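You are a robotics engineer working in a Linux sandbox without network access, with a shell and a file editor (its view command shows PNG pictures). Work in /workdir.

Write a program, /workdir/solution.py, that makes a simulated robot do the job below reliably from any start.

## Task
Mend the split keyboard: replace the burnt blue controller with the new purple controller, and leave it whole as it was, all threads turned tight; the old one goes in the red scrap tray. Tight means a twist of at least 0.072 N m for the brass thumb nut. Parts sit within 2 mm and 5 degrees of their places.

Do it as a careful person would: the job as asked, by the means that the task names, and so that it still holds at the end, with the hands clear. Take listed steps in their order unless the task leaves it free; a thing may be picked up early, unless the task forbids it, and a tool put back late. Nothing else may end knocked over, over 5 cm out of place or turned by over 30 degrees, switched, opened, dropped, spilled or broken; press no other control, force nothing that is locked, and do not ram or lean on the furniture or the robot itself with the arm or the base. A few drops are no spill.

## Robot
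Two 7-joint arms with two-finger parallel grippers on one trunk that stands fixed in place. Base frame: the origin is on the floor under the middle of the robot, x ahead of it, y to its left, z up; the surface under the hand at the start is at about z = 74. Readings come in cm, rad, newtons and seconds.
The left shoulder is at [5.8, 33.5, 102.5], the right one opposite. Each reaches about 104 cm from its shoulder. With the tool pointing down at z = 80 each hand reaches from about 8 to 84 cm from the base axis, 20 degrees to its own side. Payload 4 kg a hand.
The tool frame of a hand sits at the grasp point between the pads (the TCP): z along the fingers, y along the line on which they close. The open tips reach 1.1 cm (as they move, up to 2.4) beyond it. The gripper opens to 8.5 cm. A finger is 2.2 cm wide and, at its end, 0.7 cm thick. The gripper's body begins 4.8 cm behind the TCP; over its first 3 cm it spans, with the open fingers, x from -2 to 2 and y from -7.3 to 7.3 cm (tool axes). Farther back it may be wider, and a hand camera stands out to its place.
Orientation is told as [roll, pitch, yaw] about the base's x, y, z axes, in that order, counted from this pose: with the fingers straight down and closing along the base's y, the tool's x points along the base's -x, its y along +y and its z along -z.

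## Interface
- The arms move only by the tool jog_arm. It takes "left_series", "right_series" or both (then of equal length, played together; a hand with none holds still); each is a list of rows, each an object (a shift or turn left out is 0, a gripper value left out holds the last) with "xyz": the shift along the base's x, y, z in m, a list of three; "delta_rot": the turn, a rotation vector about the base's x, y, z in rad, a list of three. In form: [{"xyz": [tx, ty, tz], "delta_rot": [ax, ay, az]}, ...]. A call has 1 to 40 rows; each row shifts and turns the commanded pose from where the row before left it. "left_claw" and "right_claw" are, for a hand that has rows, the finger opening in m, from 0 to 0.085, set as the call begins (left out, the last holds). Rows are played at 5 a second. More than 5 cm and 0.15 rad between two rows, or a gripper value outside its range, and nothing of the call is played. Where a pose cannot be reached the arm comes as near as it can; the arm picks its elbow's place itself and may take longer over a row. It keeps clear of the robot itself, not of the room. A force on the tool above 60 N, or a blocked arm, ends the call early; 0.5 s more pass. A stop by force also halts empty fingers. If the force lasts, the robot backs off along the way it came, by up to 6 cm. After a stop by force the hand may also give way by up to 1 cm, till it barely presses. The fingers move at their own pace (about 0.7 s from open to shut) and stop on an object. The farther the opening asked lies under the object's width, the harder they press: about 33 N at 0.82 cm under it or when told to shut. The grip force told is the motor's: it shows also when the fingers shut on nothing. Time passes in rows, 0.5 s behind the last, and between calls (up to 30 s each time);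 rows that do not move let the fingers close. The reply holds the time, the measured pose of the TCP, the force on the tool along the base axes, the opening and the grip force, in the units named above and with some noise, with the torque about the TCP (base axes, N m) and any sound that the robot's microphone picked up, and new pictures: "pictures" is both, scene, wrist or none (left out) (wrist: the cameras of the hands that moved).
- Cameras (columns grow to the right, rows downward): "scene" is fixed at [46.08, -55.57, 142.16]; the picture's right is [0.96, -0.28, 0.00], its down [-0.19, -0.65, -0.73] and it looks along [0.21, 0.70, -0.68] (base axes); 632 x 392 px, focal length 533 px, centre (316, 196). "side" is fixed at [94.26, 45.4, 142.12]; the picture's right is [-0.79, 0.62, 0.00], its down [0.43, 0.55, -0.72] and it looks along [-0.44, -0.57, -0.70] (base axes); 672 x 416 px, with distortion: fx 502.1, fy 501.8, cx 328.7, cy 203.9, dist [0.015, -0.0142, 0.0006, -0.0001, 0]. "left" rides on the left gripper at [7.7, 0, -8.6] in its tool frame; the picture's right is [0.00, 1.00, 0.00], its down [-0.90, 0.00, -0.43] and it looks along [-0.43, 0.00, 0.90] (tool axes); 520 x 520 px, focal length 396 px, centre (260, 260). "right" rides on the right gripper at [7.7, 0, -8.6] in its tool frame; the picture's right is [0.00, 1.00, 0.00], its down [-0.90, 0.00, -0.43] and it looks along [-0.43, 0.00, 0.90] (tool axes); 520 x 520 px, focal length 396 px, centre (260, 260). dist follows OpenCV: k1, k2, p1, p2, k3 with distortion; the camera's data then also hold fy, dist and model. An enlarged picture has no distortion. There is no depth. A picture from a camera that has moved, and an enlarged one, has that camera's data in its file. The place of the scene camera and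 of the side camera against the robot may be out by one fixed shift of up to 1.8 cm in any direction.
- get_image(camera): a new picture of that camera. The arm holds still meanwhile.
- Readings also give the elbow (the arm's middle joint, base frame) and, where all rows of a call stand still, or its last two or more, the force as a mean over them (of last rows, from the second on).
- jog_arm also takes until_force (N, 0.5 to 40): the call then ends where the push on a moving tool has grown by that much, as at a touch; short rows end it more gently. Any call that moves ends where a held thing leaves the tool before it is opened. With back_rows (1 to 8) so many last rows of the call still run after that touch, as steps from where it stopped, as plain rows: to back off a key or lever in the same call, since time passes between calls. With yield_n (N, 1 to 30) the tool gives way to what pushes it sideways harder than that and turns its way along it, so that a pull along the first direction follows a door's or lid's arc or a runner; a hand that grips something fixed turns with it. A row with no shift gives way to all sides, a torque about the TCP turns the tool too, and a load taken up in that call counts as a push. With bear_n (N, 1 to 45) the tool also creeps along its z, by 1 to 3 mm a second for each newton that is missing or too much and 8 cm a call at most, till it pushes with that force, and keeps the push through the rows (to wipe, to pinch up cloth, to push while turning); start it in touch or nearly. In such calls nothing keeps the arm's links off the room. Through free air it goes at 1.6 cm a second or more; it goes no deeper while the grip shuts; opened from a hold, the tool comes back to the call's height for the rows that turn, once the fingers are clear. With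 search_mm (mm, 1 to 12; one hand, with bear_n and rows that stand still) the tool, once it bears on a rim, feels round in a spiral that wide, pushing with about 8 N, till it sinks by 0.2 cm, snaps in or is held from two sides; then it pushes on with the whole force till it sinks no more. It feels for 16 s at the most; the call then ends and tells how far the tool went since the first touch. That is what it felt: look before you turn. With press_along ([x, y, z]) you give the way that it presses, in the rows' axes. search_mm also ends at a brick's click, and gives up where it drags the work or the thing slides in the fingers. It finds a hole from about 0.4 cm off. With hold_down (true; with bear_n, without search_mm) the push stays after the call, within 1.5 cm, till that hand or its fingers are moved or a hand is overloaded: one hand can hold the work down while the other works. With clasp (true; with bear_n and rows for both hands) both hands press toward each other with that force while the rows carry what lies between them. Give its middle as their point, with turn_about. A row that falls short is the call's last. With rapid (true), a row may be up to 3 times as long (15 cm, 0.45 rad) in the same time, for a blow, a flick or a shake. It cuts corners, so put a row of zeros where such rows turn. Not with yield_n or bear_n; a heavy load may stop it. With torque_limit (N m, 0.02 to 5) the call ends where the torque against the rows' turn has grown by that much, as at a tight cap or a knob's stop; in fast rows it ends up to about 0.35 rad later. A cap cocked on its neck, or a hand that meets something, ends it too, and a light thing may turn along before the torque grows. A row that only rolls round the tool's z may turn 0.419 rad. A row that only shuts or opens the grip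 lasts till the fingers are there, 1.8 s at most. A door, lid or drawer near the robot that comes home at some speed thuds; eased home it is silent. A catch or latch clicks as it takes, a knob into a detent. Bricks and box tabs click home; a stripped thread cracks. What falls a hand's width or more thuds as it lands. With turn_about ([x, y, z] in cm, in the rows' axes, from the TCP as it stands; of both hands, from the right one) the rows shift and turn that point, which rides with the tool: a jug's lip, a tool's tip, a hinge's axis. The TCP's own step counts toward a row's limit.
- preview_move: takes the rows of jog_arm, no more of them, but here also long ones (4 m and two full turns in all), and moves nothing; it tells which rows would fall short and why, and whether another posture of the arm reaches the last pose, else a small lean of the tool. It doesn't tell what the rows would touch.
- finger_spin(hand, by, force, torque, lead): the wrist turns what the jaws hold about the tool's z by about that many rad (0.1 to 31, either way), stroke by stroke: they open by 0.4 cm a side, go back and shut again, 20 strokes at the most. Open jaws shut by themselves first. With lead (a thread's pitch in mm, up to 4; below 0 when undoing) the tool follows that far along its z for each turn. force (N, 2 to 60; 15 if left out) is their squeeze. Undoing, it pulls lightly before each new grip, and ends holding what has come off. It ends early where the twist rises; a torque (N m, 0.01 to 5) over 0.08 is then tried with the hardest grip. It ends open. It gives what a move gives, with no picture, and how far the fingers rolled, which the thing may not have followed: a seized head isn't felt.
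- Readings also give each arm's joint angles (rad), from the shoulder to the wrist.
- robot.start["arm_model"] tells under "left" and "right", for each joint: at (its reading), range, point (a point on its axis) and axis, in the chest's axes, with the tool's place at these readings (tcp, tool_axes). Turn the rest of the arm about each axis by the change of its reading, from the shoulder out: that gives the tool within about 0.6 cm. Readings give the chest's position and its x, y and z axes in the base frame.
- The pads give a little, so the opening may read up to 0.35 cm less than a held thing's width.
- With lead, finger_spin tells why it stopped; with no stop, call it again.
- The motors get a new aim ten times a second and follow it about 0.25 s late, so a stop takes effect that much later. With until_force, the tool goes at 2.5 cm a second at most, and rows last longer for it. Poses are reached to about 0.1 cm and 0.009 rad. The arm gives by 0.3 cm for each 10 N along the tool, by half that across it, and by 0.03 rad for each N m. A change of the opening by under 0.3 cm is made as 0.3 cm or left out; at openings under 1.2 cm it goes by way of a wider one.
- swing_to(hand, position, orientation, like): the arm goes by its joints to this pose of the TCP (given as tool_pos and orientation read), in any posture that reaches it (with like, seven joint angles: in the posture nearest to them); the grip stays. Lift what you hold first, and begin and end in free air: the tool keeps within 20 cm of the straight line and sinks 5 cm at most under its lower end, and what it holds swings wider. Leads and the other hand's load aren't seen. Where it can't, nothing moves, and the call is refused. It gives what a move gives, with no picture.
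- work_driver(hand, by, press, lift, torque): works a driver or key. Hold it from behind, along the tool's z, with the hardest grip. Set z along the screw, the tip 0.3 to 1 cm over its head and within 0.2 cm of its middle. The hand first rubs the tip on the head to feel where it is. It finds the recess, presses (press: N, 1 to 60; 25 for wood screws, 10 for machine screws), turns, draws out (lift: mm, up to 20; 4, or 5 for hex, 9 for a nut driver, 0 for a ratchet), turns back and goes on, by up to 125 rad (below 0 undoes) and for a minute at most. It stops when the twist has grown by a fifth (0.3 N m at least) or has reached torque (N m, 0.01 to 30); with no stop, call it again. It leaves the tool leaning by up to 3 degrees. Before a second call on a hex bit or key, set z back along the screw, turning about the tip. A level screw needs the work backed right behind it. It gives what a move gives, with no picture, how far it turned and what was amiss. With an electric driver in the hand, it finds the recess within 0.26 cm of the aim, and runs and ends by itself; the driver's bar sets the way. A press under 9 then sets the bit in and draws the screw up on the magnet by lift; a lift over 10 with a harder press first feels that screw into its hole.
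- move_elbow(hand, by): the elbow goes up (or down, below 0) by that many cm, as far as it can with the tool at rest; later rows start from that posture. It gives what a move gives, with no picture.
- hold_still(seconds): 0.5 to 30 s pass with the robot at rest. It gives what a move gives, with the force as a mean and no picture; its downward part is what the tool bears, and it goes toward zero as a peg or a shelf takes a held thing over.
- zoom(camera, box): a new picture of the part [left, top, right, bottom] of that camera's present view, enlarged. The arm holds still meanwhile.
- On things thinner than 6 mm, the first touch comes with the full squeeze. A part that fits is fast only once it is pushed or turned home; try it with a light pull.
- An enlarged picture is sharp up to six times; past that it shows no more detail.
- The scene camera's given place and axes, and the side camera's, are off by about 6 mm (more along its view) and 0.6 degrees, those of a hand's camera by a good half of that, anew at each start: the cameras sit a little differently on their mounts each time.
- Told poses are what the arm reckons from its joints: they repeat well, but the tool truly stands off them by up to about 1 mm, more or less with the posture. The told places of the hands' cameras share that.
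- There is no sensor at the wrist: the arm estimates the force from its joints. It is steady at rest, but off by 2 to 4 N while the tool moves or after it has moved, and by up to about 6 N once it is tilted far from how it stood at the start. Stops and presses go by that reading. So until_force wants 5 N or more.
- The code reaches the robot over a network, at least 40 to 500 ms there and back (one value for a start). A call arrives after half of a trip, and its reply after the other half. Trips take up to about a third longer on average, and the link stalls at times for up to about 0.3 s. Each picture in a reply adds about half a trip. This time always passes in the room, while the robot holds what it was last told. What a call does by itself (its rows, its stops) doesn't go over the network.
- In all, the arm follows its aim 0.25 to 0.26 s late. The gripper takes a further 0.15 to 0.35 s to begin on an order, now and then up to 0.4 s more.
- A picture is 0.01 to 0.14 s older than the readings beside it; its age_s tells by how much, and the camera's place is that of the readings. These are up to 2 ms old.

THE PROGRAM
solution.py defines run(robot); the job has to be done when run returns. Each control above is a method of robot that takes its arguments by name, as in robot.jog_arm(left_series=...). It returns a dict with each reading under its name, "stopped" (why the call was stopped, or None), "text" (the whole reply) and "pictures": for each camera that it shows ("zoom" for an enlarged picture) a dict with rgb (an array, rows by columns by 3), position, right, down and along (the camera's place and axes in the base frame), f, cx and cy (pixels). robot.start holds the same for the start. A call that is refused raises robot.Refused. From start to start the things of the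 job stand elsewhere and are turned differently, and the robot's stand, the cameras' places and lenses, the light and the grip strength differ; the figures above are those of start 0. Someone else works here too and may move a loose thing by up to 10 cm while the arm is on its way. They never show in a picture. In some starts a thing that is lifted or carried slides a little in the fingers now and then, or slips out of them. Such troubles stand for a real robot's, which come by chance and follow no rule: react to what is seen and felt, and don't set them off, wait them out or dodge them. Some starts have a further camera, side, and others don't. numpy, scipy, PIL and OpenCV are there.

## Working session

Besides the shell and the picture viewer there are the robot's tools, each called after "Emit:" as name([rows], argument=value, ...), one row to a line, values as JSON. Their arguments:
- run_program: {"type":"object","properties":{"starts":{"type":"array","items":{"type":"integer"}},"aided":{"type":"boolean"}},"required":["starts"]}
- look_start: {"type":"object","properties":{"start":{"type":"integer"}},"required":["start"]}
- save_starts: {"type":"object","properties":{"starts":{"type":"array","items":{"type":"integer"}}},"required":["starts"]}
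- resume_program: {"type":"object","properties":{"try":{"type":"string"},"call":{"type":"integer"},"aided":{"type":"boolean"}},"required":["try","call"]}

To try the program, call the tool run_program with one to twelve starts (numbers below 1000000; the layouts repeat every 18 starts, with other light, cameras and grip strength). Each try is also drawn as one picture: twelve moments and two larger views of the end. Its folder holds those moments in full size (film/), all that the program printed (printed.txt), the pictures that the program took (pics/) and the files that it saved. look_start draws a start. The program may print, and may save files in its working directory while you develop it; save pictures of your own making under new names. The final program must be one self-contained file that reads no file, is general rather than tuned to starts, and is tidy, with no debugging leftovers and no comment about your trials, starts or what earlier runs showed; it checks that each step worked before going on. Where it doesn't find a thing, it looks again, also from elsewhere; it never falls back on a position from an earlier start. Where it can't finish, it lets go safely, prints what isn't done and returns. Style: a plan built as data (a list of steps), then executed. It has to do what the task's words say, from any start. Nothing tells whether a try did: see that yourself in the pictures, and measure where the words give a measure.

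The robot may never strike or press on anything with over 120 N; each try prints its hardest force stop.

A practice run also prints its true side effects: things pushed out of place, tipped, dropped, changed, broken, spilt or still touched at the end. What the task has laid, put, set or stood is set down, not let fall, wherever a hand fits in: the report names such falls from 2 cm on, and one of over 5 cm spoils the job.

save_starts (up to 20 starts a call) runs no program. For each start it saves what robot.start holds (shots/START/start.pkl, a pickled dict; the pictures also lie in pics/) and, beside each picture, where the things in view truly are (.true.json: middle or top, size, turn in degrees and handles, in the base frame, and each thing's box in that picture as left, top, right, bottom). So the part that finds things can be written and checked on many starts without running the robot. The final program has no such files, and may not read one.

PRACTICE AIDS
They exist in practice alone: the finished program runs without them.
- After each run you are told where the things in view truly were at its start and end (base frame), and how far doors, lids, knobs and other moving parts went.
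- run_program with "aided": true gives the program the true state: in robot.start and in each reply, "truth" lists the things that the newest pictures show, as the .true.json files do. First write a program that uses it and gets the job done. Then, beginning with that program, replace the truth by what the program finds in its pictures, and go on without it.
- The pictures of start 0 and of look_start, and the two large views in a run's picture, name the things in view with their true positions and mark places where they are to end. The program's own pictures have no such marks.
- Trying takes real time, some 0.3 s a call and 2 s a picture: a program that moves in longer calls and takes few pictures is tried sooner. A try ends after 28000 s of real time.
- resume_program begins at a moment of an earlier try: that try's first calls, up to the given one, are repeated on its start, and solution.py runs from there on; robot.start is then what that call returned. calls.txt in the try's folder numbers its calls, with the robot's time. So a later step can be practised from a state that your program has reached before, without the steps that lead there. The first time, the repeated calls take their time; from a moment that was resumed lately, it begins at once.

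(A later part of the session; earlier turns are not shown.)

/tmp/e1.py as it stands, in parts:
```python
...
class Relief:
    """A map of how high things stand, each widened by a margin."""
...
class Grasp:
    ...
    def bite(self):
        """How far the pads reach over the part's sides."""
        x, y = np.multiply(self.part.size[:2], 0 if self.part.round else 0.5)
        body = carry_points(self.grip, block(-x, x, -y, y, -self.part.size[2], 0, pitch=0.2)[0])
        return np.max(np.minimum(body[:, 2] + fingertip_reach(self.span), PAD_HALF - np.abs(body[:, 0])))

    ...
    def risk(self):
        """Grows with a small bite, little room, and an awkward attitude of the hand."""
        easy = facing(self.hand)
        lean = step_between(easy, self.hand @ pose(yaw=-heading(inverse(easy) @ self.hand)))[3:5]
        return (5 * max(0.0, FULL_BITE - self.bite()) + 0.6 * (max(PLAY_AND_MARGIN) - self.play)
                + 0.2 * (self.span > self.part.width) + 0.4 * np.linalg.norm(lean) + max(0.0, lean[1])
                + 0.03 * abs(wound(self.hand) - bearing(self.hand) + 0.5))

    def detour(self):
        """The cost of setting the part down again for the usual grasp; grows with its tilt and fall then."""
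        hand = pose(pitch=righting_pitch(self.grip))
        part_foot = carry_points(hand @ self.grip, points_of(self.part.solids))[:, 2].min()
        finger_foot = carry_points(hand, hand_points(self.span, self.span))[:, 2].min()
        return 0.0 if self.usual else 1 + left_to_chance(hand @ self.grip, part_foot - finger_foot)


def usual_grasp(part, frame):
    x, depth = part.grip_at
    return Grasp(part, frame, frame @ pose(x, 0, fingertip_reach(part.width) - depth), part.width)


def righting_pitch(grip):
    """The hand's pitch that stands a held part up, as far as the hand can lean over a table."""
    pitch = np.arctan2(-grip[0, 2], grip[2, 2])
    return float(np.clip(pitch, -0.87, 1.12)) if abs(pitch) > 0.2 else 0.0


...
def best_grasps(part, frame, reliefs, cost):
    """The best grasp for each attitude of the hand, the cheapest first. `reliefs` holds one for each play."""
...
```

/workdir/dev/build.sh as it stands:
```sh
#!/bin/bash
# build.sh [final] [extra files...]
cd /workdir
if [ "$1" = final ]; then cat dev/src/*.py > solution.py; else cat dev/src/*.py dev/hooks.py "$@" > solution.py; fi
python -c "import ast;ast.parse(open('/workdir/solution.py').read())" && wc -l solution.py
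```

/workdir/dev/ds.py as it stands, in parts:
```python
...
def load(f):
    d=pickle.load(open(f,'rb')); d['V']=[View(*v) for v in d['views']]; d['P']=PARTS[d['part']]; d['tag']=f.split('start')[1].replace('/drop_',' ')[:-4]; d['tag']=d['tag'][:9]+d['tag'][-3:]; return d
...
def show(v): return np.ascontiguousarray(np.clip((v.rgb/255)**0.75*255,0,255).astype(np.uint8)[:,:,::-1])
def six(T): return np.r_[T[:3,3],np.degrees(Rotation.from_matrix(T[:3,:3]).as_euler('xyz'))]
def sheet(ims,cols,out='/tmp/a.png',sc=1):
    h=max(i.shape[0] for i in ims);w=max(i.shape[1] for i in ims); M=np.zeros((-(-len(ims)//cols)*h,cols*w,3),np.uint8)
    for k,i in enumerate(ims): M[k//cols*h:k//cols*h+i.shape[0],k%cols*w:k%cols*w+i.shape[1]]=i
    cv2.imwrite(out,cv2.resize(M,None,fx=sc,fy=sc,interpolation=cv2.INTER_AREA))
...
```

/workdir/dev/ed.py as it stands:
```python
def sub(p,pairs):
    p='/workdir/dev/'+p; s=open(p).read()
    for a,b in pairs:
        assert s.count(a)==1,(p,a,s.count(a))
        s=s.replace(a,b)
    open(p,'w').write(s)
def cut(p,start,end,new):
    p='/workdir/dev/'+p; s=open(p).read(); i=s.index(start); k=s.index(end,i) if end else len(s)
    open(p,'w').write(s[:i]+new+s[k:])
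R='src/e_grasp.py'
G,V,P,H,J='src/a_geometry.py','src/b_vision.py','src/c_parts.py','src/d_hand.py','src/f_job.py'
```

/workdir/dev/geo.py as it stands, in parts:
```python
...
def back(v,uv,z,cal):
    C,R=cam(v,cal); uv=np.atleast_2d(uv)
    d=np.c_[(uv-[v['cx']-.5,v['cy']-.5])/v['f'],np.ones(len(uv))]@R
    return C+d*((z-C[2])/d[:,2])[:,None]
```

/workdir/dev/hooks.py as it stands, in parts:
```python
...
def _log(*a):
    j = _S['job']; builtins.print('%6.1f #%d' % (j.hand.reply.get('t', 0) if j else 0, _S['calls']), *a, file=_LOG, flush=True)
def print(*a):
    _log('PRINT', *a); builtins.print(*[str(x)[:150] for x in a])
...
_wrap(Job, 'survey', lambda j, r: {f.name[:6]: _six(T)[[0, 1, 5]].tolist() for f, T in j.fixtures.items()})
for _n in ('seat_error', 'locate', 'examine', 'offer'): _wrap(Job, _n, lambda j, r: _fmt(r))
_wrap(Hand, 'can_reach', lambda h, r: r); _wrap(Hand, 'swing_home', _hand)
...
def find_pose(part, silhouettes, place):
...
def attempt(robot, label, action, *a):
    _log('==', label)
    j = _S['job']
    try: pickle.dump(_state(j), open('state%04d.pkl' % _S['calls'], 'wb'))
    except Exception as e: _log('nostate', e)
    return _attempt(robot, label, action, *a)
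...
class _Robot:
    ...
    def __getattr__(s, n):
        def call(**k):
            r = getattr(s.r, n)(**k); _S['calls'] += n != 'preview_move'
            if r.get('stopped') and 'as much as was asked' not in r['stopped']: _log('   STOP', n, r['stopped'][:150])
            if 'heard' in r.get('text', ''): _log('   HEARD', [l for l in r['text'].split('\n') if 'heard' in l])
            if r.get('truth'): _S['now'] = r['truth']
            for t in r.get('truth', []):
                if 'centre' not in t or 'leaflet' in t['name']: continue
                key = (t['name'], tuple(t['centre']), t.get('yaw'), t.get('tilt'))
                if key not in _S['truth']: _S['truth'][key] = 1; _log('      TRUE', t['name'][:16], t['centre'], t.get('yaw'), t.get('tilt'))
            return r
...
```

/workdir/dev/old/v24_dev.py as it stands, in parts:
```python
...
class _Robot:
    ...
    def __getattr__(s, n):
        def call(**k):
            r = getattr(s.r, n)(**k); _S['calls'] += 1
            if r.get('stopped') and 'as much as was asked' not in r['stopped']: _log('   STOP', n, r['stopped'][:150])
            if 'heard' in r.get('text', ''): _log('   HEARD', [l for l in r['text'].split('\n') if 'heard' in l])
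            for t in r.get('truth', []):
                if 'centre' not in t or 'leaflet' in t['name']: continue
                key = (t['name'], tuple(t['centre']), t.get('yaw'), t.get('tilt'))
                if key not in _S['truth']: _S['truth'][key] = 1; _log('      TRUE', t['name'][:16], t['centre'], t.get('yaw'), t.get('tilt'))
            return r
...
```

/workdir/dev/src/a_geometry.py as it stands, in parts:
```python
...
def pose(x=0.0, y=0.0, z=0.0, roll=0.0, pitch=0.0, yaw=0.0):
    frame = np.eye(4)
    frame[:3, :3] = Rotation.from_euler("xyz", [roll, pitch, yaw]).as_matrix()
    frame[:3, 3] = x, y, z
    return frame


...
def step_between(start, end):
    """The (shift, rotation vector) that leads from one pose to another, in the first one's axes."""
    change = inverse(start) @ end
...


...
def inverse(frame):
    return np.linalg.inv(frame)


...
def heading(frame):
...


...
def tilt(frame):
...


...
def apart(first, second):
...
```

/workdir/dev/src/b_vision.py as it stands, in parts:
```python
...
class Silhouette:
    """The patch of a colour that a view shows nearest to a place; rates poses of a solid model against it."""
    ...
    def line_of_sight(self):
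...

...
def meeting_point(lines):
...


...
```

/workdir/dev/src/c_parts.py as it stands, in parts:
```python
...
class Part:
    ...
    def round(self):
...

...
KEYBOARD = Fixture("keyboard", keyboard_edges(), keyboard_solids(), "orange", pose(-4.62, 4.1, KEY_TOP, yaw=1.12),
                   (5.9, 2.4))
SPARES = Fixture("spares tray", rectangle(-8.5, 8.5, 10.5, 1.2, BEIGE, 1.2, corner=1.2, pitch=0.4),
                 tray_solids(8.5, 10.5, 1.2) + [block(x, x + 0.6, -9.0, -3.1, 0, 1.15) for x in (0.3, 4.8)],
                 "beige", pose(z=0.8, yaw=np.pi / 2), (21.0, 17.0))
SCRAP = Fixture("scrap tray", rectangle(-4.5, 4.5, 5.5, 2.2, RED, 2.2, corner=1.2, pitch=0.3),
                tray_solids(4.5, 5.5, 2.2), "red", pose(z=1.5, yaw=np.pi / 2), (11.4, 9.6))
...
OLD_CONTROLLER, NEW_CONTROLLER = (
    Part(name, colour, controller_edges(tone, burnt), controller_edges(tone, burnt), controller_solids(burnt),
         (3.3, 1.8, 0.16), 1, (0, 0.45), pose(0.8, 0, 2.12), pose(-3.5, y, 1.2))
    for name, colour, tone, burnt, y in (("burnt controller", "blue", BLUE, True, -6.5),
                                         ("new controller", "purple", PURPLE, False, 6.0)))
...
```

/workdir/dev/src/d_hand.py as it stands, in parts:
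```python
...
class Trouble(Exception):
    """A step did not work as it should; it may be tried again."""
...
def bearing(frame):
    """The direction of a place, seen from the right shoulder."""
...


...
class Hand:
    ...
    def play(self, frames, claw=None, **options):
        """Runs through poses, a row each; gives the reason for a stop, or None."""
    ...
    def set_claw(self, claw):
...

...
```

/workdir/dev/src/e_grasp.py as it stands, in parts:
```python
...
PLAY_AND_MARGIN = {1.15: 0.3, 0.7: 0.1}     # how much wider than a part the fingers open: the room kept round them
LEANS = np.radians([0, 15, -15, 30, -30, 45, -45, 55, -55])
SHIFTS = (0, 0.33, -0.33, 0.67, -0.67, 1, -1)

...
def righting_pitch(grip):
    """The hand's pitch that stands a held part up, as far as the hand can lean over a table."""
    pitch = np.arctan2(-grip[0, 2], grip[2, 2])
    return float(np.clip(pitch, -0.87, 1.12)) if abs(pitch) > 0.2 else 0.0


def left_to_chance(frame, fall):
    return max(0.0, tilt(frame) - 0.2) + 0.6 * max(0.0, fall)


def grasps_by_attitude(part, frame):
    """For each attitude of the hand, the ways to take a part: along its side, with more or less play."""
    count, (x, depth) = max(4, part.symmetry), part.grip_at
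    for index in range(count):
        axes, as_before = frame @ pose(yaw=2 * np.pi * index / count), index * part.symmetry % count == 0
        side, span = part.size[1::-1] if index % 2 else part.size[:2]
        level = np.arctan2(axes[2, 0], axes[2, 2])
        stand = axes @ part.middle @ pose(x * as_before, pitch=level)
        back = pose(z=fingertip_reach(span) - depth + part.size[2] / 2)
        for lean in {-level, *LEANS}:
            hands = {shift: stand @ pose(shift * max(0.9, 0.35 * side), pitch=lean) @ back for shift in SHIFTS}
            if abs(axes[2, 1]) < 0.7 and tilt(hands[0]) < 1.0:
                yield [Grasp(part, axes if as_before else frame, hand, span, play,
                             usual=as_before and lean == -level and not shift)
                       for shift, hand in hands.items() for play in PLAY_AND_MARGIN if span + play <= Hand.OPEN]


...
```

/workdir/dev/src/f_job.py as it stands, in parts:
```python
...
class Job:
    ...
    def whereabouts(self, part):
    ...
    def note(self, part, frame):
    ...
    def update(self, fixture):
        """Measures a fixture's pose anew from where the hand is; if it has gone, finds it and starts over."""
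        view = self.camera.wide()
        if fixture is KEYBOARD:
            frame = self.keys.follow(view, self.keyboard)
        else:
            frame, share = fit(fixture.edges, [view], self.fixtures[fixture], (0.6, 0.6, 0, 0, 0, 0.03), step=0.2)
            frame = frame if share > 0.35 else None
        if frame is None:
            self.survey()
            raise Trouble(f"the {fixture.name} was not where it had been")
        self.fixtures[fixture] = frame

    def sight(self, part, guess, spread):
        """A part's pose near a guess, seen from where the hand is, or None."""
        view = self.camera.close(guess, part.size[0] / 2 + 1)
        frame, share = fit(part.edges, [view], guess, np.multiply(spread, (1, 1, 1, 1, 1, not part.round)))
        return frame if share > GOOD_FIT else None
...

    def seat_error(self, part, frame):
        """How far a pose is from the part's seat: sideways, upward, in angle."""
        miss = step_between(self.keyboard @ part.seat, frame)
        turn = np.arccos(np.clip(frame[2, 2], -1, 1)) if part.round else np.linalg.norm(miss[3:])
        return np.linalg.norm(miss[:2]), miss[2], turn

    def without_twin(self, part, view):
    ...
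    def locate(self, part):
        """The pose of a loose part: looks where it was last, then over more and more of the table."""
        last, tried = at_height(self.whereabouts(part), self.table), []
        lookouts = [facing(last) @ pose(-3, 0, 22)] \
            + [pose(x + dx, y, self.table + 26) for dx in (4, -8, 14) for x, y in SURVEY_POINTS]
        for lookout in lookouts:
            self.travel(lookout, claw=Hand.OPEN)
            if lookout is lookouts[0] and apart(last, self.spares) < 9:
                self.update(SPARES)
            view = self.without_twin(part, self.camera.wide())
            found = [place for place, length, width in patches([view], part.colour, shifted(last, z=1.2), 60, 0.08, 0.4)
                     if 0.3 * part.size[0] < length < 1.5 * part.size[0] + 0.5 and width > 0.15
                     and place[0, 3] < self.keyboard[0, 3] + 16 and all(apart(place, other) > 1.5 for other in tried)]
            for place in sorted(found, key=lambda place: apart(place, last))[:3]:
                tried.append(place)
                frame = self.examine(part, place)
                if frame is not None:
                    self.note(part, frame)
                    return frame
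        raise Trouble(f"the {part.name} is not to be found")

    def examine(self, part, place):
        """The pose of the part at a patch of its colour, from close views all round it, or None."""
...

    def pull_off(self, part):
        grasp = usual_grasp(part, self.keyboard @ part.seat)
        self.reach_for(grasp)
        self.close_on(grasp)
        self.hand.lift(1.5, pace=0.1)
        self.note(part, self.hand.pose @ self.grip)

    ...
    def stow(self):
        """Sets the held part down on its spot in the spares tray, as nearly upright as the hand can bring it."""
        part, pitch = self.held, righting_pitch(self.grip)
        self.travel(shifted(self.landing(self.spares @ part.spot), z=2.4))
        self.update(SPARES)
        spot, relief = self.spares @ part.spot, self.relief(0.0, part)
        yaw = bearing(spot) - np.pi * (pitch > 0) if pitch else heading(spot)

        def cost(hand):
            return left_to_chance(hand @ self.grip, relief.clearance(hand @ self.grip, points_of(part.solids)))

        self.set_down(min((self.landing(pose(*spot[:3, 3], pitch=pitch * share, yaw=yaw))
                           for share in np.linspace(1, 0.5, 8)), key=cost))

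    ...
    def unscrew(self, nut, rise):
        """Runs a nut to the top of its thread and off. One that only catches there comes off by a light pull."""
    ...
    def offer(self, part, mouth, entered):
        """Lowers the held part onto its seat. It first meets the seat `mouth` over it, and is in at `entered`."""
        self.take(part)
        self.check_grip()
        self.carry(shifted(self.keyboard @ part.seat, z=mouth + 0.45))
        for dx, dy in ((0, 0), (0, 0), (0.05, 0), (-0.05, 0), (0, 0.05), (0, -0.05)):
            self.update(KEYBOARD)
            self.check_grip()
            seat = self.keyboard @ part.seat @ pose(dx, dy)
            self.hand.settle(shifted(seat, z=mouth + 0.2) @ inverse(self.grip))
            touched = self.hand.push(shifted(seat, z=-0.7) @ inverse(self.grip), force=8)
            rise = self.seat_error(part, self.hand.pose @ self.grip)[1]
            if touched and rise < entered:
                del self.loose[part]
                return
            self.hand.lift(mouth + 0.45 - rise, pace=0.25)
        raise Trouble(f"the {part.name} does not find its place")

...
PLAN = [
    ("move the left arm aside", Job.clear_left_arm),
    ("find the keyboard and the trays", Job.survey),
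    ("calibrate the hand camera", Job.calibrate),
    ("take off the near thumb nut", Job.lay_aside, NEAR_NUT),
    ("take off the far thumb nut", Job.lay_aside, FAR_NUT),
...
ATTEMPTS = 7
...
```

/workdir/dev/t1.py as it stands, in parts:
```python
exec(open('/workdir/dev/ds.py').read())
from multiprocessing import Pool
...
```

```bash
cd /workdir && cat > /tmp/e3.py <<'EOF'
exec(open('/workdir/dev/ed.py').read())
sub('hooks.py',[("_S['calls'] += n != 'preview_move'","_S['calls'] += 1")])
sub(J,[('''            if frame is None:
                self.note(part, self.whereabouts(part))
                frame = self.locate(part)
            sideways, rise, turn = self.seat_error(part, frame)
            if sideways < 0.2 and abs(rise) < 0.7 and turn < 0.12:
                self.loose.pop(part, None)
                rise -= self.first_rise.setdefault(part, rise)
                return self.unscrew(part, rise) if part.round else self.pull_off(part)
''','''            if frame is None or self.rise_over_seat(part, frame) is None:
                self.note(part, self.whereabouts(part))
                frame = self.locate(part)
            rise = self.rise_over_seat(part, frame)
            if rise is not None:
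                self.loose.pop(part, None)
                take_off = self.unscrew if part.round else self.pull_off
                take_off(part, rise - self.first_rise.setdefault(part, rise))
                return
'''),
('''    def pull_off(self, part):
        grasp = usual_grasp(part, self.keyboard @ part.seat)
''','''    def pull_off(self, part, rise):
        grasp = usual_grasp(part, self.keyboard @ part.seat @ pose(z=max(0.0, rise)))
'''),
('''    def seat_error(self, part, frame):
        """How far a pose is from the part's seat: sideways, upward, in angle."""
        miss = step_between(self.keyboard @ part.seat, frame)
        turn = np.arccos(np.clip(frame[2, 2], -1, 1)) if part.round else np.linalg.norm(miss[3:])
        return np.linalg.norm(miss[:2]), miss[2], turn
''','''    def rise_over_seat(self, part, frame):
        """How high a pose stands over the part's seat, or None if it is not on it or is askew."""
        miss = step_between(self.keyboard @ part.seat, frame)
        turn = tilt(frame) if part.round else np.linalg.norm(miss[3:])
        return miss[2] if np.linalg.norm(miss[:2]) < 0.15 and abs(miss[2]) < 0.7 and turn < 0.1 else None
'''),
('''            rise = self.seat_error(part, self.hand.pose @ self.grip)[1]
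''','''            rise = (self.hand.pose @ self.grip - seat)[2, 3]
'''),
('''        if frame is not None:
            sideways, rise, turn = self.seat_error(part, frame)
            rise -= self.first_rise.get(OLD_CONTROLLER if part is NEW_CONTROLLER else part, 0.0)
            if sideways < 0.15 and -0.3 < rise < most and turn < 0.1:
                return rise
''','''        rise = None if frame is None else self.rise_over_seat(part, frame)
        if rise is not None:
            rise -= self.first_rise.get(OLD_CONTROLLER if part is NEW_CONTROLLER else part, 0.0)
            if -0.3 < rise < most:
                return rise
'''),
])
sub('hooks.py',[("('seat_error', 'locate',","('rise_over_seat', 'locate',")])
sub('sum.sh',[("seat_error (.*) -> \\(\\S+ (\\S+),","rise_over_seat (.*) -> (\\S+)")])
EOF
python /tmp/e3.py; cat > dev/t2.py <<'EOF'
exec(open('/workdir/dev/ds.py').read())
for _f in sorted(glob.glob('/workdir/dev/src/[de]_*.py')): exec(open(_f).read())
from multiprocessing import Pool
pat=sys.argv[1] if len(sys.argv)>1 else '*'
files=sorted(glob.glob('/workdir/runs/023_*/drop_%s.pkl'%pat),key=lambda f:(f.split('drop_')[1].replace('near','far')[:5],f))
FX={f.name:f for f in (KEYBOARD,SPARES,SCRAP)}
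def one(f):
    d=load(f); t=d['truth']; P=d['P']; near=pose(*t['centre']); cache='/tmp/pose_'+d['tag'].replace(' ','_')+P.name[:3]+'.pkl'
    if os.path.exists(cache): F=pickle.load(open(cache,'rb'))
    else:
        S=[s for s in (Silhouette(v,P.colour,near) for v in d['V'][-3:]) if s.outline is not None]
        F=find_pose(P,S,pose(*meeting_point([s.line_of_sight() for s in S]))) if len(S)>1 else None
        pickle.dump(F,open(cache,'wb'))
    if F is None: return d['tag']+' none'
    places={FX[k]:v for k,v in d['fix'].items()}; t0=time.time()
    R={play:Relief(places,d['table'],m) for play,m in PLAY_AND_MARGIN.items()}; t1=time.time()
    G=best_grasps(P,F,R,lambda g:g.risk()+g.detour())
    if not G: return d['tag']+' NO GRASP z %.2f tilt %d'%(F[2,3]-d['table'],t['tilt'])
    g=G[0]; p=righting_pitch(g.grip)
    return '%s t%3d n%3d hand %s span %.1f play %.1f %s bite %.2f risk %.2f det %.2f pitch %d resid %d %.1f+%.1fs'%(d['tag'].ljust(12),t['tilt'],len(G),six(g.hand)[3:].round(0),g.span,g.play,'U' if g.usual else '-',g.bite(),g.risk(),g.detour(),np.degrees(p),np.degrees(tilt(pose(pitch=p)@g.grip)),t1-t0,time.time()-t1)
with Pool(2) as p: print('\n'.join(p.map(one,files)))
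EOF
OMP_NUM_THREADS=1 python dev/t2.py
```

```text
18 burnt_ler t  0 n 18 hand [  0.  30. -86.] span 3.3 play 0.7 - bite 0.54 risk 0.72 det 1.00 pitch 29 resid 0 0.0+0.1s
19 burnt_ler t  0 n 12 hand [  0. -15. -11.] span 3.3 play 0.7 - bite 0.55 risk 0.57 det 1.00 pitch -14 resid 0 0.0+0.1s
20 burnt_ler t173 n  5 hand [   3.    0. -126.] span 3.3 play 0.7 - bite 0.29 risk 1.55 det 2.74 pitch 64 resid 106 0.0+0.1s
21 burnt_ler t  0 n 34 hand [   0.    0. -175.] span 1.8 play 1.1 U bite 0.45 risk 0.51 det 0.00 pitch 0 resid 0 0.0+0.4s
23 burnt_ler t 81 n 18 hand [  19.   14. -101.] span 3.3 play 1.1 - bite 0.45 risk 0.44 det 1.11 pitch -49 resid 15 0.0+0.3s
24 burnt_ler t173 n 16 hand [-2.  0. 95.] span 3.3 play 1.1 - bite 0.43 risk 0.55 det 2.78 pitch 64 resid 113 0.0+0.1s
25 burnt_ler t  0 n 36 hand [0. 0. 3.] span 1.8 play 1.1 U bite 0.45 risk 0.34 det 0.00 pitch 0 resid 0 0.0+0.3s
26 burnt_ler t  0 n 20 hand [ 0.  0. 39.] span 1.8 play 0.7 - bite 0.45 risk 0.28 det 1.00 pitch 0 resid 0 0.0+0.1s
28 burnt_ler t149 n 14 hand [  -4.  -30. -103.] span 3.3 play 0.7 - bite 0.52 risk 1.30 det 1.82 pitch 64 resid 58 0.0+0.1s
29 burnt_ler t  0 n 36 hand [ 0.  0. 35.] span 1.8 play 1.1 U bite 0.45 risk 0.21 det 0.00 pitch 0 resid 0 0.0+0.3s
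30 burnt_ler NO GRASP z 1.50 tilt 171
31 burnt_ler t  0 n 36 hand [ 0.  0. 13.] span 1.8 play 1.1 U bite 0.45 risk 0.00 det 0.00 pitch 0 resid 0 0.0+0.3s
18 displalay t180 n 20 hand [ 3.  0. 26.] span 1.4 play 0.7 - bite 0.38 risk 0.66 det 2.81 pitch 64 resid 114 0.0+0.1s
19 displalay t 19 n 11 hand [ 28.  27. 159.] span 1.4 play 0.7 - bite 0.29 risk 1.48 det 1.00 pitch 28 resid 0 0.0+0.1s
20 displalay t179 n  2 hand [ -1.  45. -39.] span 3.8 play 0.7 - bite 0.17 risk 2.57 det 2.52 pitch -49 resid 91 0.0+0.1s
21 displalay t  0 n 34 hand [ 0.  0. -0.] span 1.4 play 1.1 U bite 0.52 risk 0.00 det 0.00 pitch 0 resid 0 0.0+0.3s
23 displalay t 15 n 40 hand [ -2. -14.  -8.] span 1.4 play 1.1 U bite 0.52 risk 0.10 det 0.00 pitch 0 resid 0 0.0+0.3s
24 displalay t  5 n 38 hand [ 5. -4. 70.] span 1.4 play 1.1 U bite 0.52 risk 0.22 det 0.00 pitch 0 resid 0 0.0+0.3s
25 displalay t  0 n 33 hand [  0.   0. -29.] span 1.4 play 0.7 U bite 0.52 risk 0.29 det 0.00 pitch 0 resid 0 0.0+0.2s
26 displalay t108 n 17 hand [  8. -15.  84.] span 3.8 play 1.1 - bite 0.45 risk 0.52 det 1.14 pitch 64 resid 19 0.0+0.1s
28 displalay NO GRASP z 0.65 tilt 180
29 displalay t180 n 11 hand [ -2.   0. -87.] span 3.8 play 0.7 - bite 0.29 risk 1.34 det 3.36 pitch 64 resid 114 0.0+0.1s
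30 displalay t 11 n 37 hand [-12.   0.   6.] span 1.4 play 0.7 - bite 0.50 risk 0.39 det 1.00 pitch 0 resid 1 0.0+0.2s
31 displalay t  0 n 35 hand [ 0.  0. -6.] span 1.4 play 1.1 U bite 0.52 risk 0.00 det 0.00 pitch 0 resid 0 0.0+0.3s
18 far_thnut t 90 n 48 hand [ -4.   0. 114.] span 1.6 play 0.7 - bite 0.52 risk 0.41 det 1.32 pitch 64 resid 29 0.0+0.3s
18 near_tnut t  0 n212 hand [  0.   0. -17.] span 1.6 play 1.1 U bite 0.95 risk 0.00 det 0.00 pitch 0 resid 0 0.0+1.6s
19 far_thnut t  0 n207 hand [  0.   0. -84.] span 1.6 play 1.1 U bite 0.95 risk 0.15 det 0.00 pitch 0 resid 0 0.0+1.2s
19 near_tnut t  0 n 78 hand [ 14.   0. -88.] span 1.6 play 1.1 - bite 0.46 risk 0.14 det 1.52 pitch 64 resid 38 0.0+0.5s
20 far_thnut t 90 n  6 hand [-22.   0. 140.] span 1.6 play 0.7 - bite 0.16 risk 2.00 det 1.31 pitch 64 resid 29 0.0+0.2s
20 near_tnut t 90 n 21 hand [-10.   0. 141.] span 1.6 play 1.1 - bite 0.23 risk 1.31 det 1.26 pitch 64 resid 26 0.0+0.3s
21 far_thnut t180 n213 hand [  1. -15. -24.] span 1.6 play 1.1 - bite 0.46 risk 0.11 det 2.56 pitch 64 resid 99 0.0+1.3s
23 far_thnut t  0 n207 hand [ 0.  0. -3.] span 1.6 play 1.1 U bite 0.95 risk 0.00 det 0.00 pitch 0 resid 0 0.0+1.4s
23 near_tnut t  0 n207 hand [  0.   0. -17.] span 1.6 play 1.1 U bite 0.95 risk 0.00 det 0.00 pitch 0 resid 0 0.0+1.7s
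24 far_thnut t  0 n164 hand [  0.   0. -61.] span 1.6 play 1.1 U bite 0.95 risk 0.03 det 0.00 pitch 0 resid 0 0.0+1.2s
24 near_tnut t 90 n 28 hand [ -4.  -0. -84.] span 1.6 play 0.7 - bite 0.52 risk 0.42 det 2.01 pitch 64 resid 27 0.0+0.3s
25 far_thnut t  0 n213 hand [  0.   0. -14.] span 1.6 play 1.1 U bite 0.95 risk 0.00 det 0.00 pitch 0 resid 0 0.0+1.5s
25 near_tnut t180 n206 hand [ -0. -15. -12.] span 1.6 play 1.1 - bite 0.47 risk 0.11 det 2.57 pitch 64 resid 100 0.0+1.3s
26 far_thnut t  0 n206 hand [  0.   0. -94.] span 1.6 play 0.7 U bite 0.95 risk 0.31 det 0.00 pitch 0 resid 0 0.0+1.0s
26 near_tnut t  0 n206 hand [  0.   0. -89.] span 1.6 play 1.1 - bite 0.50 risk 0.04 det 1.00 pitch 0 resid 0 0.0+1.0s
28 far_thnut t  0 n212 hand [  0.   0. -16.] span 1.6 play 1.1 U bite 0.95 risk 0.00 det 0.00 pitch 0 resid 0 0.0+1.4s
28 near_tnut t  0 n 68 hand [  0.   0. -89.] span 1.6 play 1.1 - bite 0.50 risk 0.04 det 1.00 pitch 0 resid 0 0.0+0.6s
29 far_thnut t  0 n207 hand [  0.   0. -13.] span 1.6 play 1.1 U bite 0.95 risk 0.00 det 0.00 pitch 0 resid 0 0.0+2.4s
29 near_tnut t180 n 61 hand [   0.  -15. -105.] span 1.6 play 1.1 - bite 0.45 risk 0.34 det 2.57 pitch 64 resid 100 0.0+0.6s
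30 far_thnut t  0 n192 hand [  0.   0. -15.] span 1.6 play 1.1 U bite 0.95 risk 0.00 det 0.00 pitch 0 resid 0 0.0+1.3s
31 far_thnut t  0 n208 hand [ 0.  0. -8.] span 1.6 play 1.1 U bite 0.95 risk 0.00 det 0.00 pitch 0 resid 0 0.0+1.4s
31 near_tnut t 90 n 92 hand [ -1. -15. 133.] span 1.6 play 1.1 - bite 0.50 risk 0.26 det 1.00 pitch 64 resid 9 0.0+0.7s
18 guardard  t 18 n 18 hand [  1.   0. -70.] span 7.8 play 0.7 - bite 0.45 risk 0.51 det 1.15 pitch -12 resid 0 0.0+0.2s
19 guardard  t  0 n 33 hand [0. 0. 0.] span 3.8 play 1.1 - bite 0.27 risk 0.93 det 1.00 pitch 0 resid 0 0.0+0.2s
20 guardard  t 14 n  9 hand [  -0.    0. -107.] span 7.8 play 0.7 - bite 0.42 risk 0.68 det 1.16 pitch -14 resid 0 0.0+0.1s
21 guardard  t  0 n 33 hand [ 0.  0. -5.] span 3.8 play 1.1 - bite 0.30 risk 0.76 det 1.00 pitch 0 resid 0 0.0+0.2s
23 guardard  t161 n 14 hand [  0. -45.  81.] span 7.8 play 0.7 - bite 0.98 risk 0.93 det 1.68 pitch 64 resid 50 0.0+0.1s
24 guardard  t  0 n 34 hand [0. 0. 0.] span 3.8 play 1.1 - bite 0.28 risk 0.85 det 1.00 pitch 0 resid 0 0.0+0.3s
25 guardard  t  0 n 34 hand [  0.   0. -21.] span 3.8 play 1.1 - bite 0.23 risk 1.13 det 1.00 pitch 0 resid 0 0.0+0.2s
26 guardard  t  0 n 26 hand [ 0.  0. -8.] span 3.8 play 1.1 - bite 0.23 risk 1.10 det 1.00 pitch 0 resid 0 0.0+0.1s
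28 guardard  t 19 n 18 hand [ -0. -15. -80.] span 7.8 play 0.7 - bite 0.51 risk 0.69 det 1.04 pitch 0 resid 4 0.0+0.1s
29 guardard  t 16 n 21 hand [   0.    0. -100.] span 7.8 play 0.7 - bite 0.49 risk 0.52 det 1.17 pitch 12 resid 0 0.0+0.1s
30 guardard  t 30 n 18 hand [  1. -15. -91.] span 7.8 play 0.7 - bite 0.70 risk 0.70 det 1.00 pitch 0 resid 10 0.0+0.1s
31 guardard  t  0 n 34 hand [ 0.  0. -8.] span 3.8 play 1.1 - bite 0.30 risk 0.75 det 1.00 pitch 0 resid 0 0.0+0.2s
19 new_coler t  0 n 17 hand [  0.   0. -97.] span 3.3 play 1.1 - bite 0.45 risk 0.24 det 1.00 pitch 0 resid 0 0.0+0.2s
20 new_coler t 45 n 19 hand [  -2.    0. -109.] span 1.8 play 1.1 - bite 0.56 risk 0.09 det 1.02 pitch 43 resid 0 0.0+0.1s
25 new_coler t173 n 20 hand [   2.    0. -169.] span 1.8 play 1.1 - bite 0.30 risk 0.84 det 2.76 pitch 64 resid 112 0.0+0.1s
26 new_coler t  0 n 13 hand [  0.   0. -90.] span 3.3 play 0.7 - bite 0.45 risk 0.51 det 1.00 pitch 0 resid 0 0.0+0.1s
28 new_coler t 87 n 17 hand [ -3. -15.  91.] span 3.3 play 1.1 - bite 0.49 risk 0.45 det 1.00 pitch 64 resid 10 0.0+0.1s
29 new_coler t 87 n 18 hand [  1.   0. 109.] span 3.3 play 1.1 - bite 0.51 risk 0.35 det 1.17 pitch 64 resid 21 0.0+0.1s
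30 new_coler t 30 n 12 hand [ -0.   0. -90.] span 3.3 play 1.1 - bite 0.62 risk 0.25 det 1.05 pitch 29 resid 0 0.0+0.1s
```

```bash
cd /workdir && cat > /tmp/e4.py <<'EOF'
exec(open('/workdir/dev/ed.py').read())
sub(R,[
('SHIFTS = (0, 0.33, -0.33, 0.67, -0.67, 1, -1)','SHIFTS = (0, 0.25, -0.25, 0.5, -0.5, 0.75, -0.75, 1, -1)'),
('if abs(pitch) > 0.2 else','if abs(pitch) > 0.3 else'),
('''    return max(0.0, tilt(frame) - 0.2) + 0.6 * max(0.0, fall)''','''    """Grows with the tilt and the fall of a part that is let go; past its edge, it falls on its back."""
    return max(0.0, tilt(frame) - 0.3) + 3.0 * (tilt(frame) > 1.55) + 0.6 * max(0.0, fall)'''),
('''        side, span = part.size[1::-1] if index % 2 else part.size[:2]
''','''        side, span = part.size[1::-1] if index % 2 else part.size[:2]
        most_shift = 0.85 + side / 2 * (not part.round)
'''),
('pose(shift * max(0.9, 0.35 * side), pitch=lean)','pose(shift * most_shift, pitch=lean)'),
])
sub(J,[('''        yaw = bearing(spot) - np.pi * (pitch > 0) if pitch else heading(spot)
''','''        yaw = bearing(spot) - np.pi * (pitch > 0) if pitch else heading(spot) - np.pi / 2 * (self.span > part.width)
''')])
EOF
python /tmp/e4.py; OMP_NUM_THREADS=1 python dev/t2.py | grep -v " U "
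```

```text
18 burnt_ler t  0 n 16 hand [  0.  30. -86.] span 3.3 play 0.7 - bite 0.54 risk 0.72 det 1.00 pitch 29 resid 0 0.0+0.1s
19 burnt_ler t  0 n 16 hand [  0. -15. -11.] span 3.3 play 1.1 - bite 0.55 risk 0.31 det 1.00 pitch 0 resid 14 0.0+0.2s
20 burnt_ler t173 n  5 hand [   6.   55. -122.] span 3.3 play 0.7 - bite 0.18 risk 2.25 det 2.94 pitch -49 resid 84 0.0+0.1s
23 burnt_ler t 81 n 18 hand [-19.   0.  74.] span 3.3 play 1.1 - bite 0.60 risk 0.48 det 1.00 pitch 64 resid 16 0.0+0.1s
24 burnt_ler t173 n 15 hand [ -3. -30.  96.] span 3.3 play 1.1 - bite 0.27 risk 1.43 det 2.32 pitch 64 resid 83 0.0+0.2s
26 burnt_ler t  0 n 26 hand [ 0.  0. 39.] span 1.8 play 0.7 - bite 0.45 risk 0.28 det 1.00 pitch 0 resid 0 0.0+0.1s
28 burnt_ler t149 n 12 hand [  -4.  -15. -105.] span 3.3 play 0.7 - bite 0.56 risk 0.98 det 2.05 pitch 64 resid 73 0.0+0.1s
30 burnt_ler NO GRASP z 1.50 tilt 171
18 displalay t180 n 22 hand [  4. -45.  23.] span 1.4 play 1.1 - bite 0.21 risk 1.52 det 1.92 pitch 64 resid 69 0.0+0.2s
19 displalay t 19 n 14 hand [-1. -0. 56.] span 3.8 play 1.1 - bite 0.20 risk 1.51 det 1.00 pitch -24 resid 0 0.0+0.2s
20 displalay t179 n  7 hand [ -1.  55. -39.] span 3.8 play 0.7 - bite 0.20 risk 2.57 det 2.29 pitch -49 resid 81 0.0+0.2s
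26 displalay t108 n 17 hand [  8. -15.  84.] span 3.8 play 1.1 - bite 0.43 risk 0.63 det 1.04 pitch 64 resid 19 0.0+0.1s
28 displalay NO GRASP z 0.65 tilt 180
29 displalay t180 n 12 hand [ -3.  55. -90.] span 3.8 play 1.1 - bite 0.18 risk 1.97 det 2.23 pitch -49 resid 76 0.0+0.2s
30 displalay t 11 n 38 hand [-12.   0.   6.] span 1.4 play 0.7 - bite 0.50 risk 0.39 det 1.00 pitch 0 resid 1 0.0+0.2s
18 far_thnut t 90 n 48 hand [ -4.   0. 114.] span 1.6 play 0.7 - bite 0.52 risk 0.41 det 1.22 pitch 64 resid 29 0.0+0.5s
19 near_tnut t  0 n 76 hand [ 14.   0. -88.] span 1.6 play 1.1 - bite 0.46 risk 0.14 det 1.37 pitch 64 resid 38 0.0+0.7s
20 far_thnut t 90 n  6 hand [-22.   0. 140.] span 1.6 play 0.7 - bite 0.16 risk 2.00 det 1.21 pitch 64 resid 29 0.0+0.3s
20 near_tnut t 90 n 25 hand [-10.   0. 141.] span 1.6 play 0.7 - bite 0.29 risk 1.26 det 1.16 pitch 64 resid 26 0.0+0.6s
21 far_thnut t180 n213 hand [  2. -55. -25.] span 1.6 play 1.1 - bite 0.48 risk 0.39 det 2.31 pitch 64 resid 59 0.0+2.9s
24 near_tnut t 90 n 28 hand [ -4.  -0. -84.] span 1.6 play 0.7 - bite 0.52 risk 0.42 det 1.88 pitch 64 resid 27 0.0+0.4s
25 near_tnut t180 n206 hand [ -0. -55. -12.] span 1.6 play 1.1 - bite 0.49 risk 0.39 det 2.32 pitch 64 resid 60 0.0+1.8s
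26 near_tnut t  0 n207 hand [  0.   0. -89.] span 1.6 play 1.1 - bite 0.46 risk 0.04 det 1.00 pitch 0 resid 0 0.0+1.8s
28 near_tnut t  0 n 68 hand [  0.   0. -89.] span 1.6 play 1.1 - bite 0.68 risk 0.04 det 1.00 pitch 0 resid 0 0.0+1.0s
29 near_tnut t180 n 64 hand [  0. -30.  75.] span 1.6 play 1.1 - bite 0.56 risk 0.36 det 2.73 pitch 64 resid 85 0.0+0.8s
31 near_tnut t 90 n 92 hand [ -1. -15. 133.] span 1.6 play 1.1 - bite 0.49 risk 0.26 det 1.00 pitch 64 resid 9 0.0+0.9s
18 guardard  t 18 n 18 hand [  1.   0. -70.] span 7.8 play 0.7 - bite 0.49 risk 0.50 det 1.00 pitch 0 resid 12 0.0+0.2s
19 guardard  t  0 n 33 hand [0. 0. 0.] span 3.8 play 1.1 - bite 0.27 risk 0.93 det 1.00 pitch 0 resid 0 0.0+0.2s
20 guardard  t 14 n 19 hand [  -0.    0. -107.] span 7.8 play 0.7 - bite 0.42 risk 0.68 det 1.00 pitch 0 resid 14 0.0+0.2s
21 guardard  t  0 n 33 hand [ 0.  0. -5.] span 3.8 play 1.1 - bite 0.30 risk 0.76 det 1.00 pitch 0 resid 0 0.0+0.3s
23 guardard  t161 n 15 hand [  0. -45.  81.] span 7.8 play 0.7 - bite 0.46 risk 0.92 det 1.58 pitch 64 resid 50 0.0+0.2s
24 guardard  t  0 n 34 hand [0. 0. 0.] span 3.8 play 1.1 - bite 0.28 risk 0.85 det 1.00 pitch 0 resid 0 0.0+0.3s
25 guardard  t  0 n 26 hand [  0.   0. -21.] span 3.8 play 1.1 - bite 0.23 risk 1.13 det 1.00 pitch 0 resid 0 0.0+0.2s
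26 guardard  t  0 n 28 hand [ 0.  0. -8.] span 3.8 play 1.1 - bite 0.23 risk 1.09 det 1.00 pitch 0 resid 0 0.0+0.2s
28 guardard  t 19 n 18 hand [ -0. -15. -80.] span 7.8 play 0.7 - bite 0.43 risk 0.77 det 1.00 pitch 0 resid 4 0.0+0.2s
29 guardard  t 16 n 23 hand [   0.    0. -100.] span 7.8 play 0.7 - bite 0.90 risk 0.52 det 1.00 pitch 0 resid 12 0.0+0.2s
30 guardard  t 30 n 19 hand [  1. -15. -91.] span 7.8 play 0.7 - bite 0.70 risk 0.70 det 1.00 pitch 0 resid 10 0.0+0.2s
31 guardard  t  0 n 34 hand [ 0.  0. -8.] span 3.8 play 1.1 - bite 0.30 risk 0.75 det 1.00 pitch 0 resid 0 0.0+0.3s
19 new_coler t  0 n 17 hand [  0.   0. -97.] span 3.3 play 1.1 - bite 0.45 risk 0.24 det 1.00 pitch 0 resid 0 0.0+0.2s
20 new_coler t 45 n 19 hand [  -2.    0. -109.] span 1.8 play 1.1 - bite 0.46 risk 0.09 det 1.00 pitch 43 resid 0 0.0+0.2s
25 new_coler t173 n 22 hand [ -2. -45.  13.] span 1.8 play 1.1 - bite 0.16 risk 1.76 det 2.00 pitch 64 resid 74 0.0+0.2s
26 new_coler t  0 n 11 hand [  0.   0. -90.] span 3.3 play 0.7 - bite 0.45 risk 0.51 det 1.00 pitch 0 resid 0 0.0+0.1s
28 new_coler t 87 n 17 hand [ -3. -15.  91.] span 3.3 play 1.1 - bite 0.53 risk 0.45 det 1.00 pitch 64 resid 10 0.0+0.1s
29 new_coler t 87 n 18 hand [  1.   0. 109.] span 3.3 play 1.1 - bite 0.53 risk 0.36 det 1.07 pitch 64 resid 21 0.0+0.1s
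30 new_coler t 30 n 16 hand [ -0.   0. -90.] span 3.3 play 1.1 - bite 0.62 risk 0.25 det 1.05 pitch 29 resid 0 0.0+0.2s
```

```bash
cd /workdir && cat > dev/x_torture.py <<'EOF'
# forced drops, with the program's own recovery
_T={'armed':False,'label':None,'rng':None}; DROP_P=0.7
_travel=Job.travel
def _tr(self, goal, claw=None):
    hand=self.hand
    if not (self.held and _T['armed'] and apart(hand.aim,goal)>8): return _travel(self,goal,claw)
    _T['armed']=False; rng=_T['rng']; got=[]; hand.follow=lambda frames,claw=None: got.append(frames)
    _travel(self,goal); del hand.follow
    frames=got[0]; d=np.array([apart(x,frames[0]) for x in frames]); k=max(int(np.argmax(d>rng.uniform(0.0,0.95)*d[-1]))-1,1)
    hand.play(frames[:k]); hand.play(frames[k:k+4],claw=self.span+0.35); hand.set_claw(self.span-0.85)
    _log('DROP',self.held.name,'from h %.1f'%((frames[k]@self.grip)[2,3]-self.table)); raise Trouble('forced drop')
Job.travel=_tr
def _run(robot):
    job=Job(robot); _T['rng']=np.random.default_rng(int(abs(job.hand.pose[0,3]*1e4+robot.start['pictures']['right']['rgb'].sum())))
    for label,step,*parts in PLAN:
        _T['armed']=bool(parts) and _T['rng'].uniform()<DROP_P; t0=job.hand.reply['t']
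        for n in range(ATTEMPTS):
            if attempt(robot,label,step,job,*parts): _log('STEP ok',label,'tries',n+1,'time %d'%(job.hand.reply['t']-t0)); break
            attempt(robot,'freeing the hand',job.regroup)
        else:
            _log('STEP FAILED',label); builtins.print('FAILED',label); attempt(robot,'letting go',job.give_up)
            if step is not Job.lay_aside and step is not Job.discard: return
            job.note(parts[0],job.whereabouts(parts[0]))
def print(*a): _log('PRINT',*a)
EOF
cat > /tmp/dbg.py <<'EOF'
exec(open('/workdir/dev/t2.py').read().split('with Pool')[0])
import glob
d=load('/workdir/runs/023_start28/drop_display.pkl'); F=pickle.load(open(glob.glob('/tmp/pose_28_displ*')[0],'rb'))
print(six(inverse(d['fix']['spares tray'])@F))
sheet([show(v) for v in d['V']],4,sc=0.6)
EOF
python /tmp/dbg.py; dev/build.sh dev/x_torture.py
```

```text
[ -5.81   8.26   0.65 177.79   1.53  -5.6 ]
1601 solution.py
```

Emit:
run_program(starts=[0,1], aided=true)

```text
start 0: the program ran to its end; ended at 2086 s after 861 calls; force stops 0; side effects: none; picture: runs/028_start0/film.png
truly, at the start (base frame, cm): green acrylic guard middle [65.2, -5.2, 77.6], turned -90.0 degrees; new purple controller middle [64.1, -19.3, 75.0], turned -95.0 degrees; red display module middle [65.4, -5.2, 76.8], turned -90.0 degrees; brass thumb nut middle [68.4, -6.5, 78.3], turned -90.0 degrees; brass thumb nut middle [62.0, -3.9, 78.3], turned -90.0 degrees; burnt blue controller middle [66.0, -5.2, 75.9], turned -90.0 degrees; scrap top [60.5, 18.2, 74.4], turned -58.0 degrees; beige spares tray middle [67.1, -25.6, 74.6], turned -95.0 degrees; red scrap tray middle [60.5, 18.2, 75.1], turned -58.0 degrees; split keyboard half middle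 [64.0, 0.0, 76.3], turned -90.0 degrees
truly, at the end (base frame, cm): green acrylic guard middle [65.4, -5.3, 77.6], turned -89.0 degrees; new purple controller middle [66.2, -5.3, 75.9], turned -89.0 degrees; red display module middle [65.6, -5.3, 76.8], turned -89.0 degrees; brass thumb nut middle [68.6, -6.6, 78.3], turned -142.0 degrees; brass thumb nut middle [62.2, -4.1, 78.3], turned -81.0 degrees; burnt blue controller middle [59.4, 17.7, 74.8], turned 135.0 degrees; scrap top [60.0, 18.0, 74.4], turned -58.0 degrees; beige spares tray middle [67.3, -25.7, 74.6], turned -95.0 degrees; split keyboard half middle [64.1, -0.1, 76.3], turned -89.0 degrees

start 1: the program ran to its end; ended at 1874 s after 727 calls; force stops 0; side effects: none; picture: runs/028_start1/film.png
truly, at the start (base frame, cm): green acrylic guard middle [70.2, -10.2, 77.6], turned -90.0 degrees; new purple controller middle [67.1, -19.8, 75.0], turned -94.0 degrees; red display module middle [70.4, -10.2, 76.8], turned -90.0 degrees; brass thumb nut middle [73.4, -11.5, 78.3], turned -90.0 degrees; brass thumb nut middle [67.0, -8.9, 78.3], turned -90.0 degrees; burnt blue controller middle [71.0, -10.2, 75.9], turned -90.0 degrees; scrap top [62.6, 11.7, 74.4], turned -112.0 degrees; beige spares tray middle [70.1, -26.1, 74.6], turned -94.0 degrees; red scrap tray middle [62.6, 11.7, 75.1], turned -112.0 degrees; split keyboard half middle [69.0, -5.0, 76.3], turned -90.0 degrees
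truly, at the end (base frame, cm): green acrylic guard middle [70.3, -10.1, 77.6], turned -89.0 degrees; new purple controller middle [71.1, -10.1, 75.9], turned -90.0 degrees; red display module middle [70.5, -10.1, 76.8], turned -89.0 degrees; brass thumb nut middle [73.5, -11.4, 78.3], turned -2.0 degrees; brass thumb nut middle [67.1, -8.9, 78.3], turned -59.0 degrees; burnt blue controller middle [61.7, 11.1, 74.8], turned 128.0 degrees; scrap top [62.5, 11.6, 74.4], turned -112.0 degrees; beige spares tray middle [70.1, -26.0, 74.6], turned -95.0 degrees; split keyboard half middle [69.0, -5.0, 76.3], turned -90.0 degrees
solution.py:1516: UserWarning: Gimbal lock detected. Setting third angle to zero since it is not possible to uniquely determine all angles.
  if after is None: _log(name, *map(_fmt, a))
```

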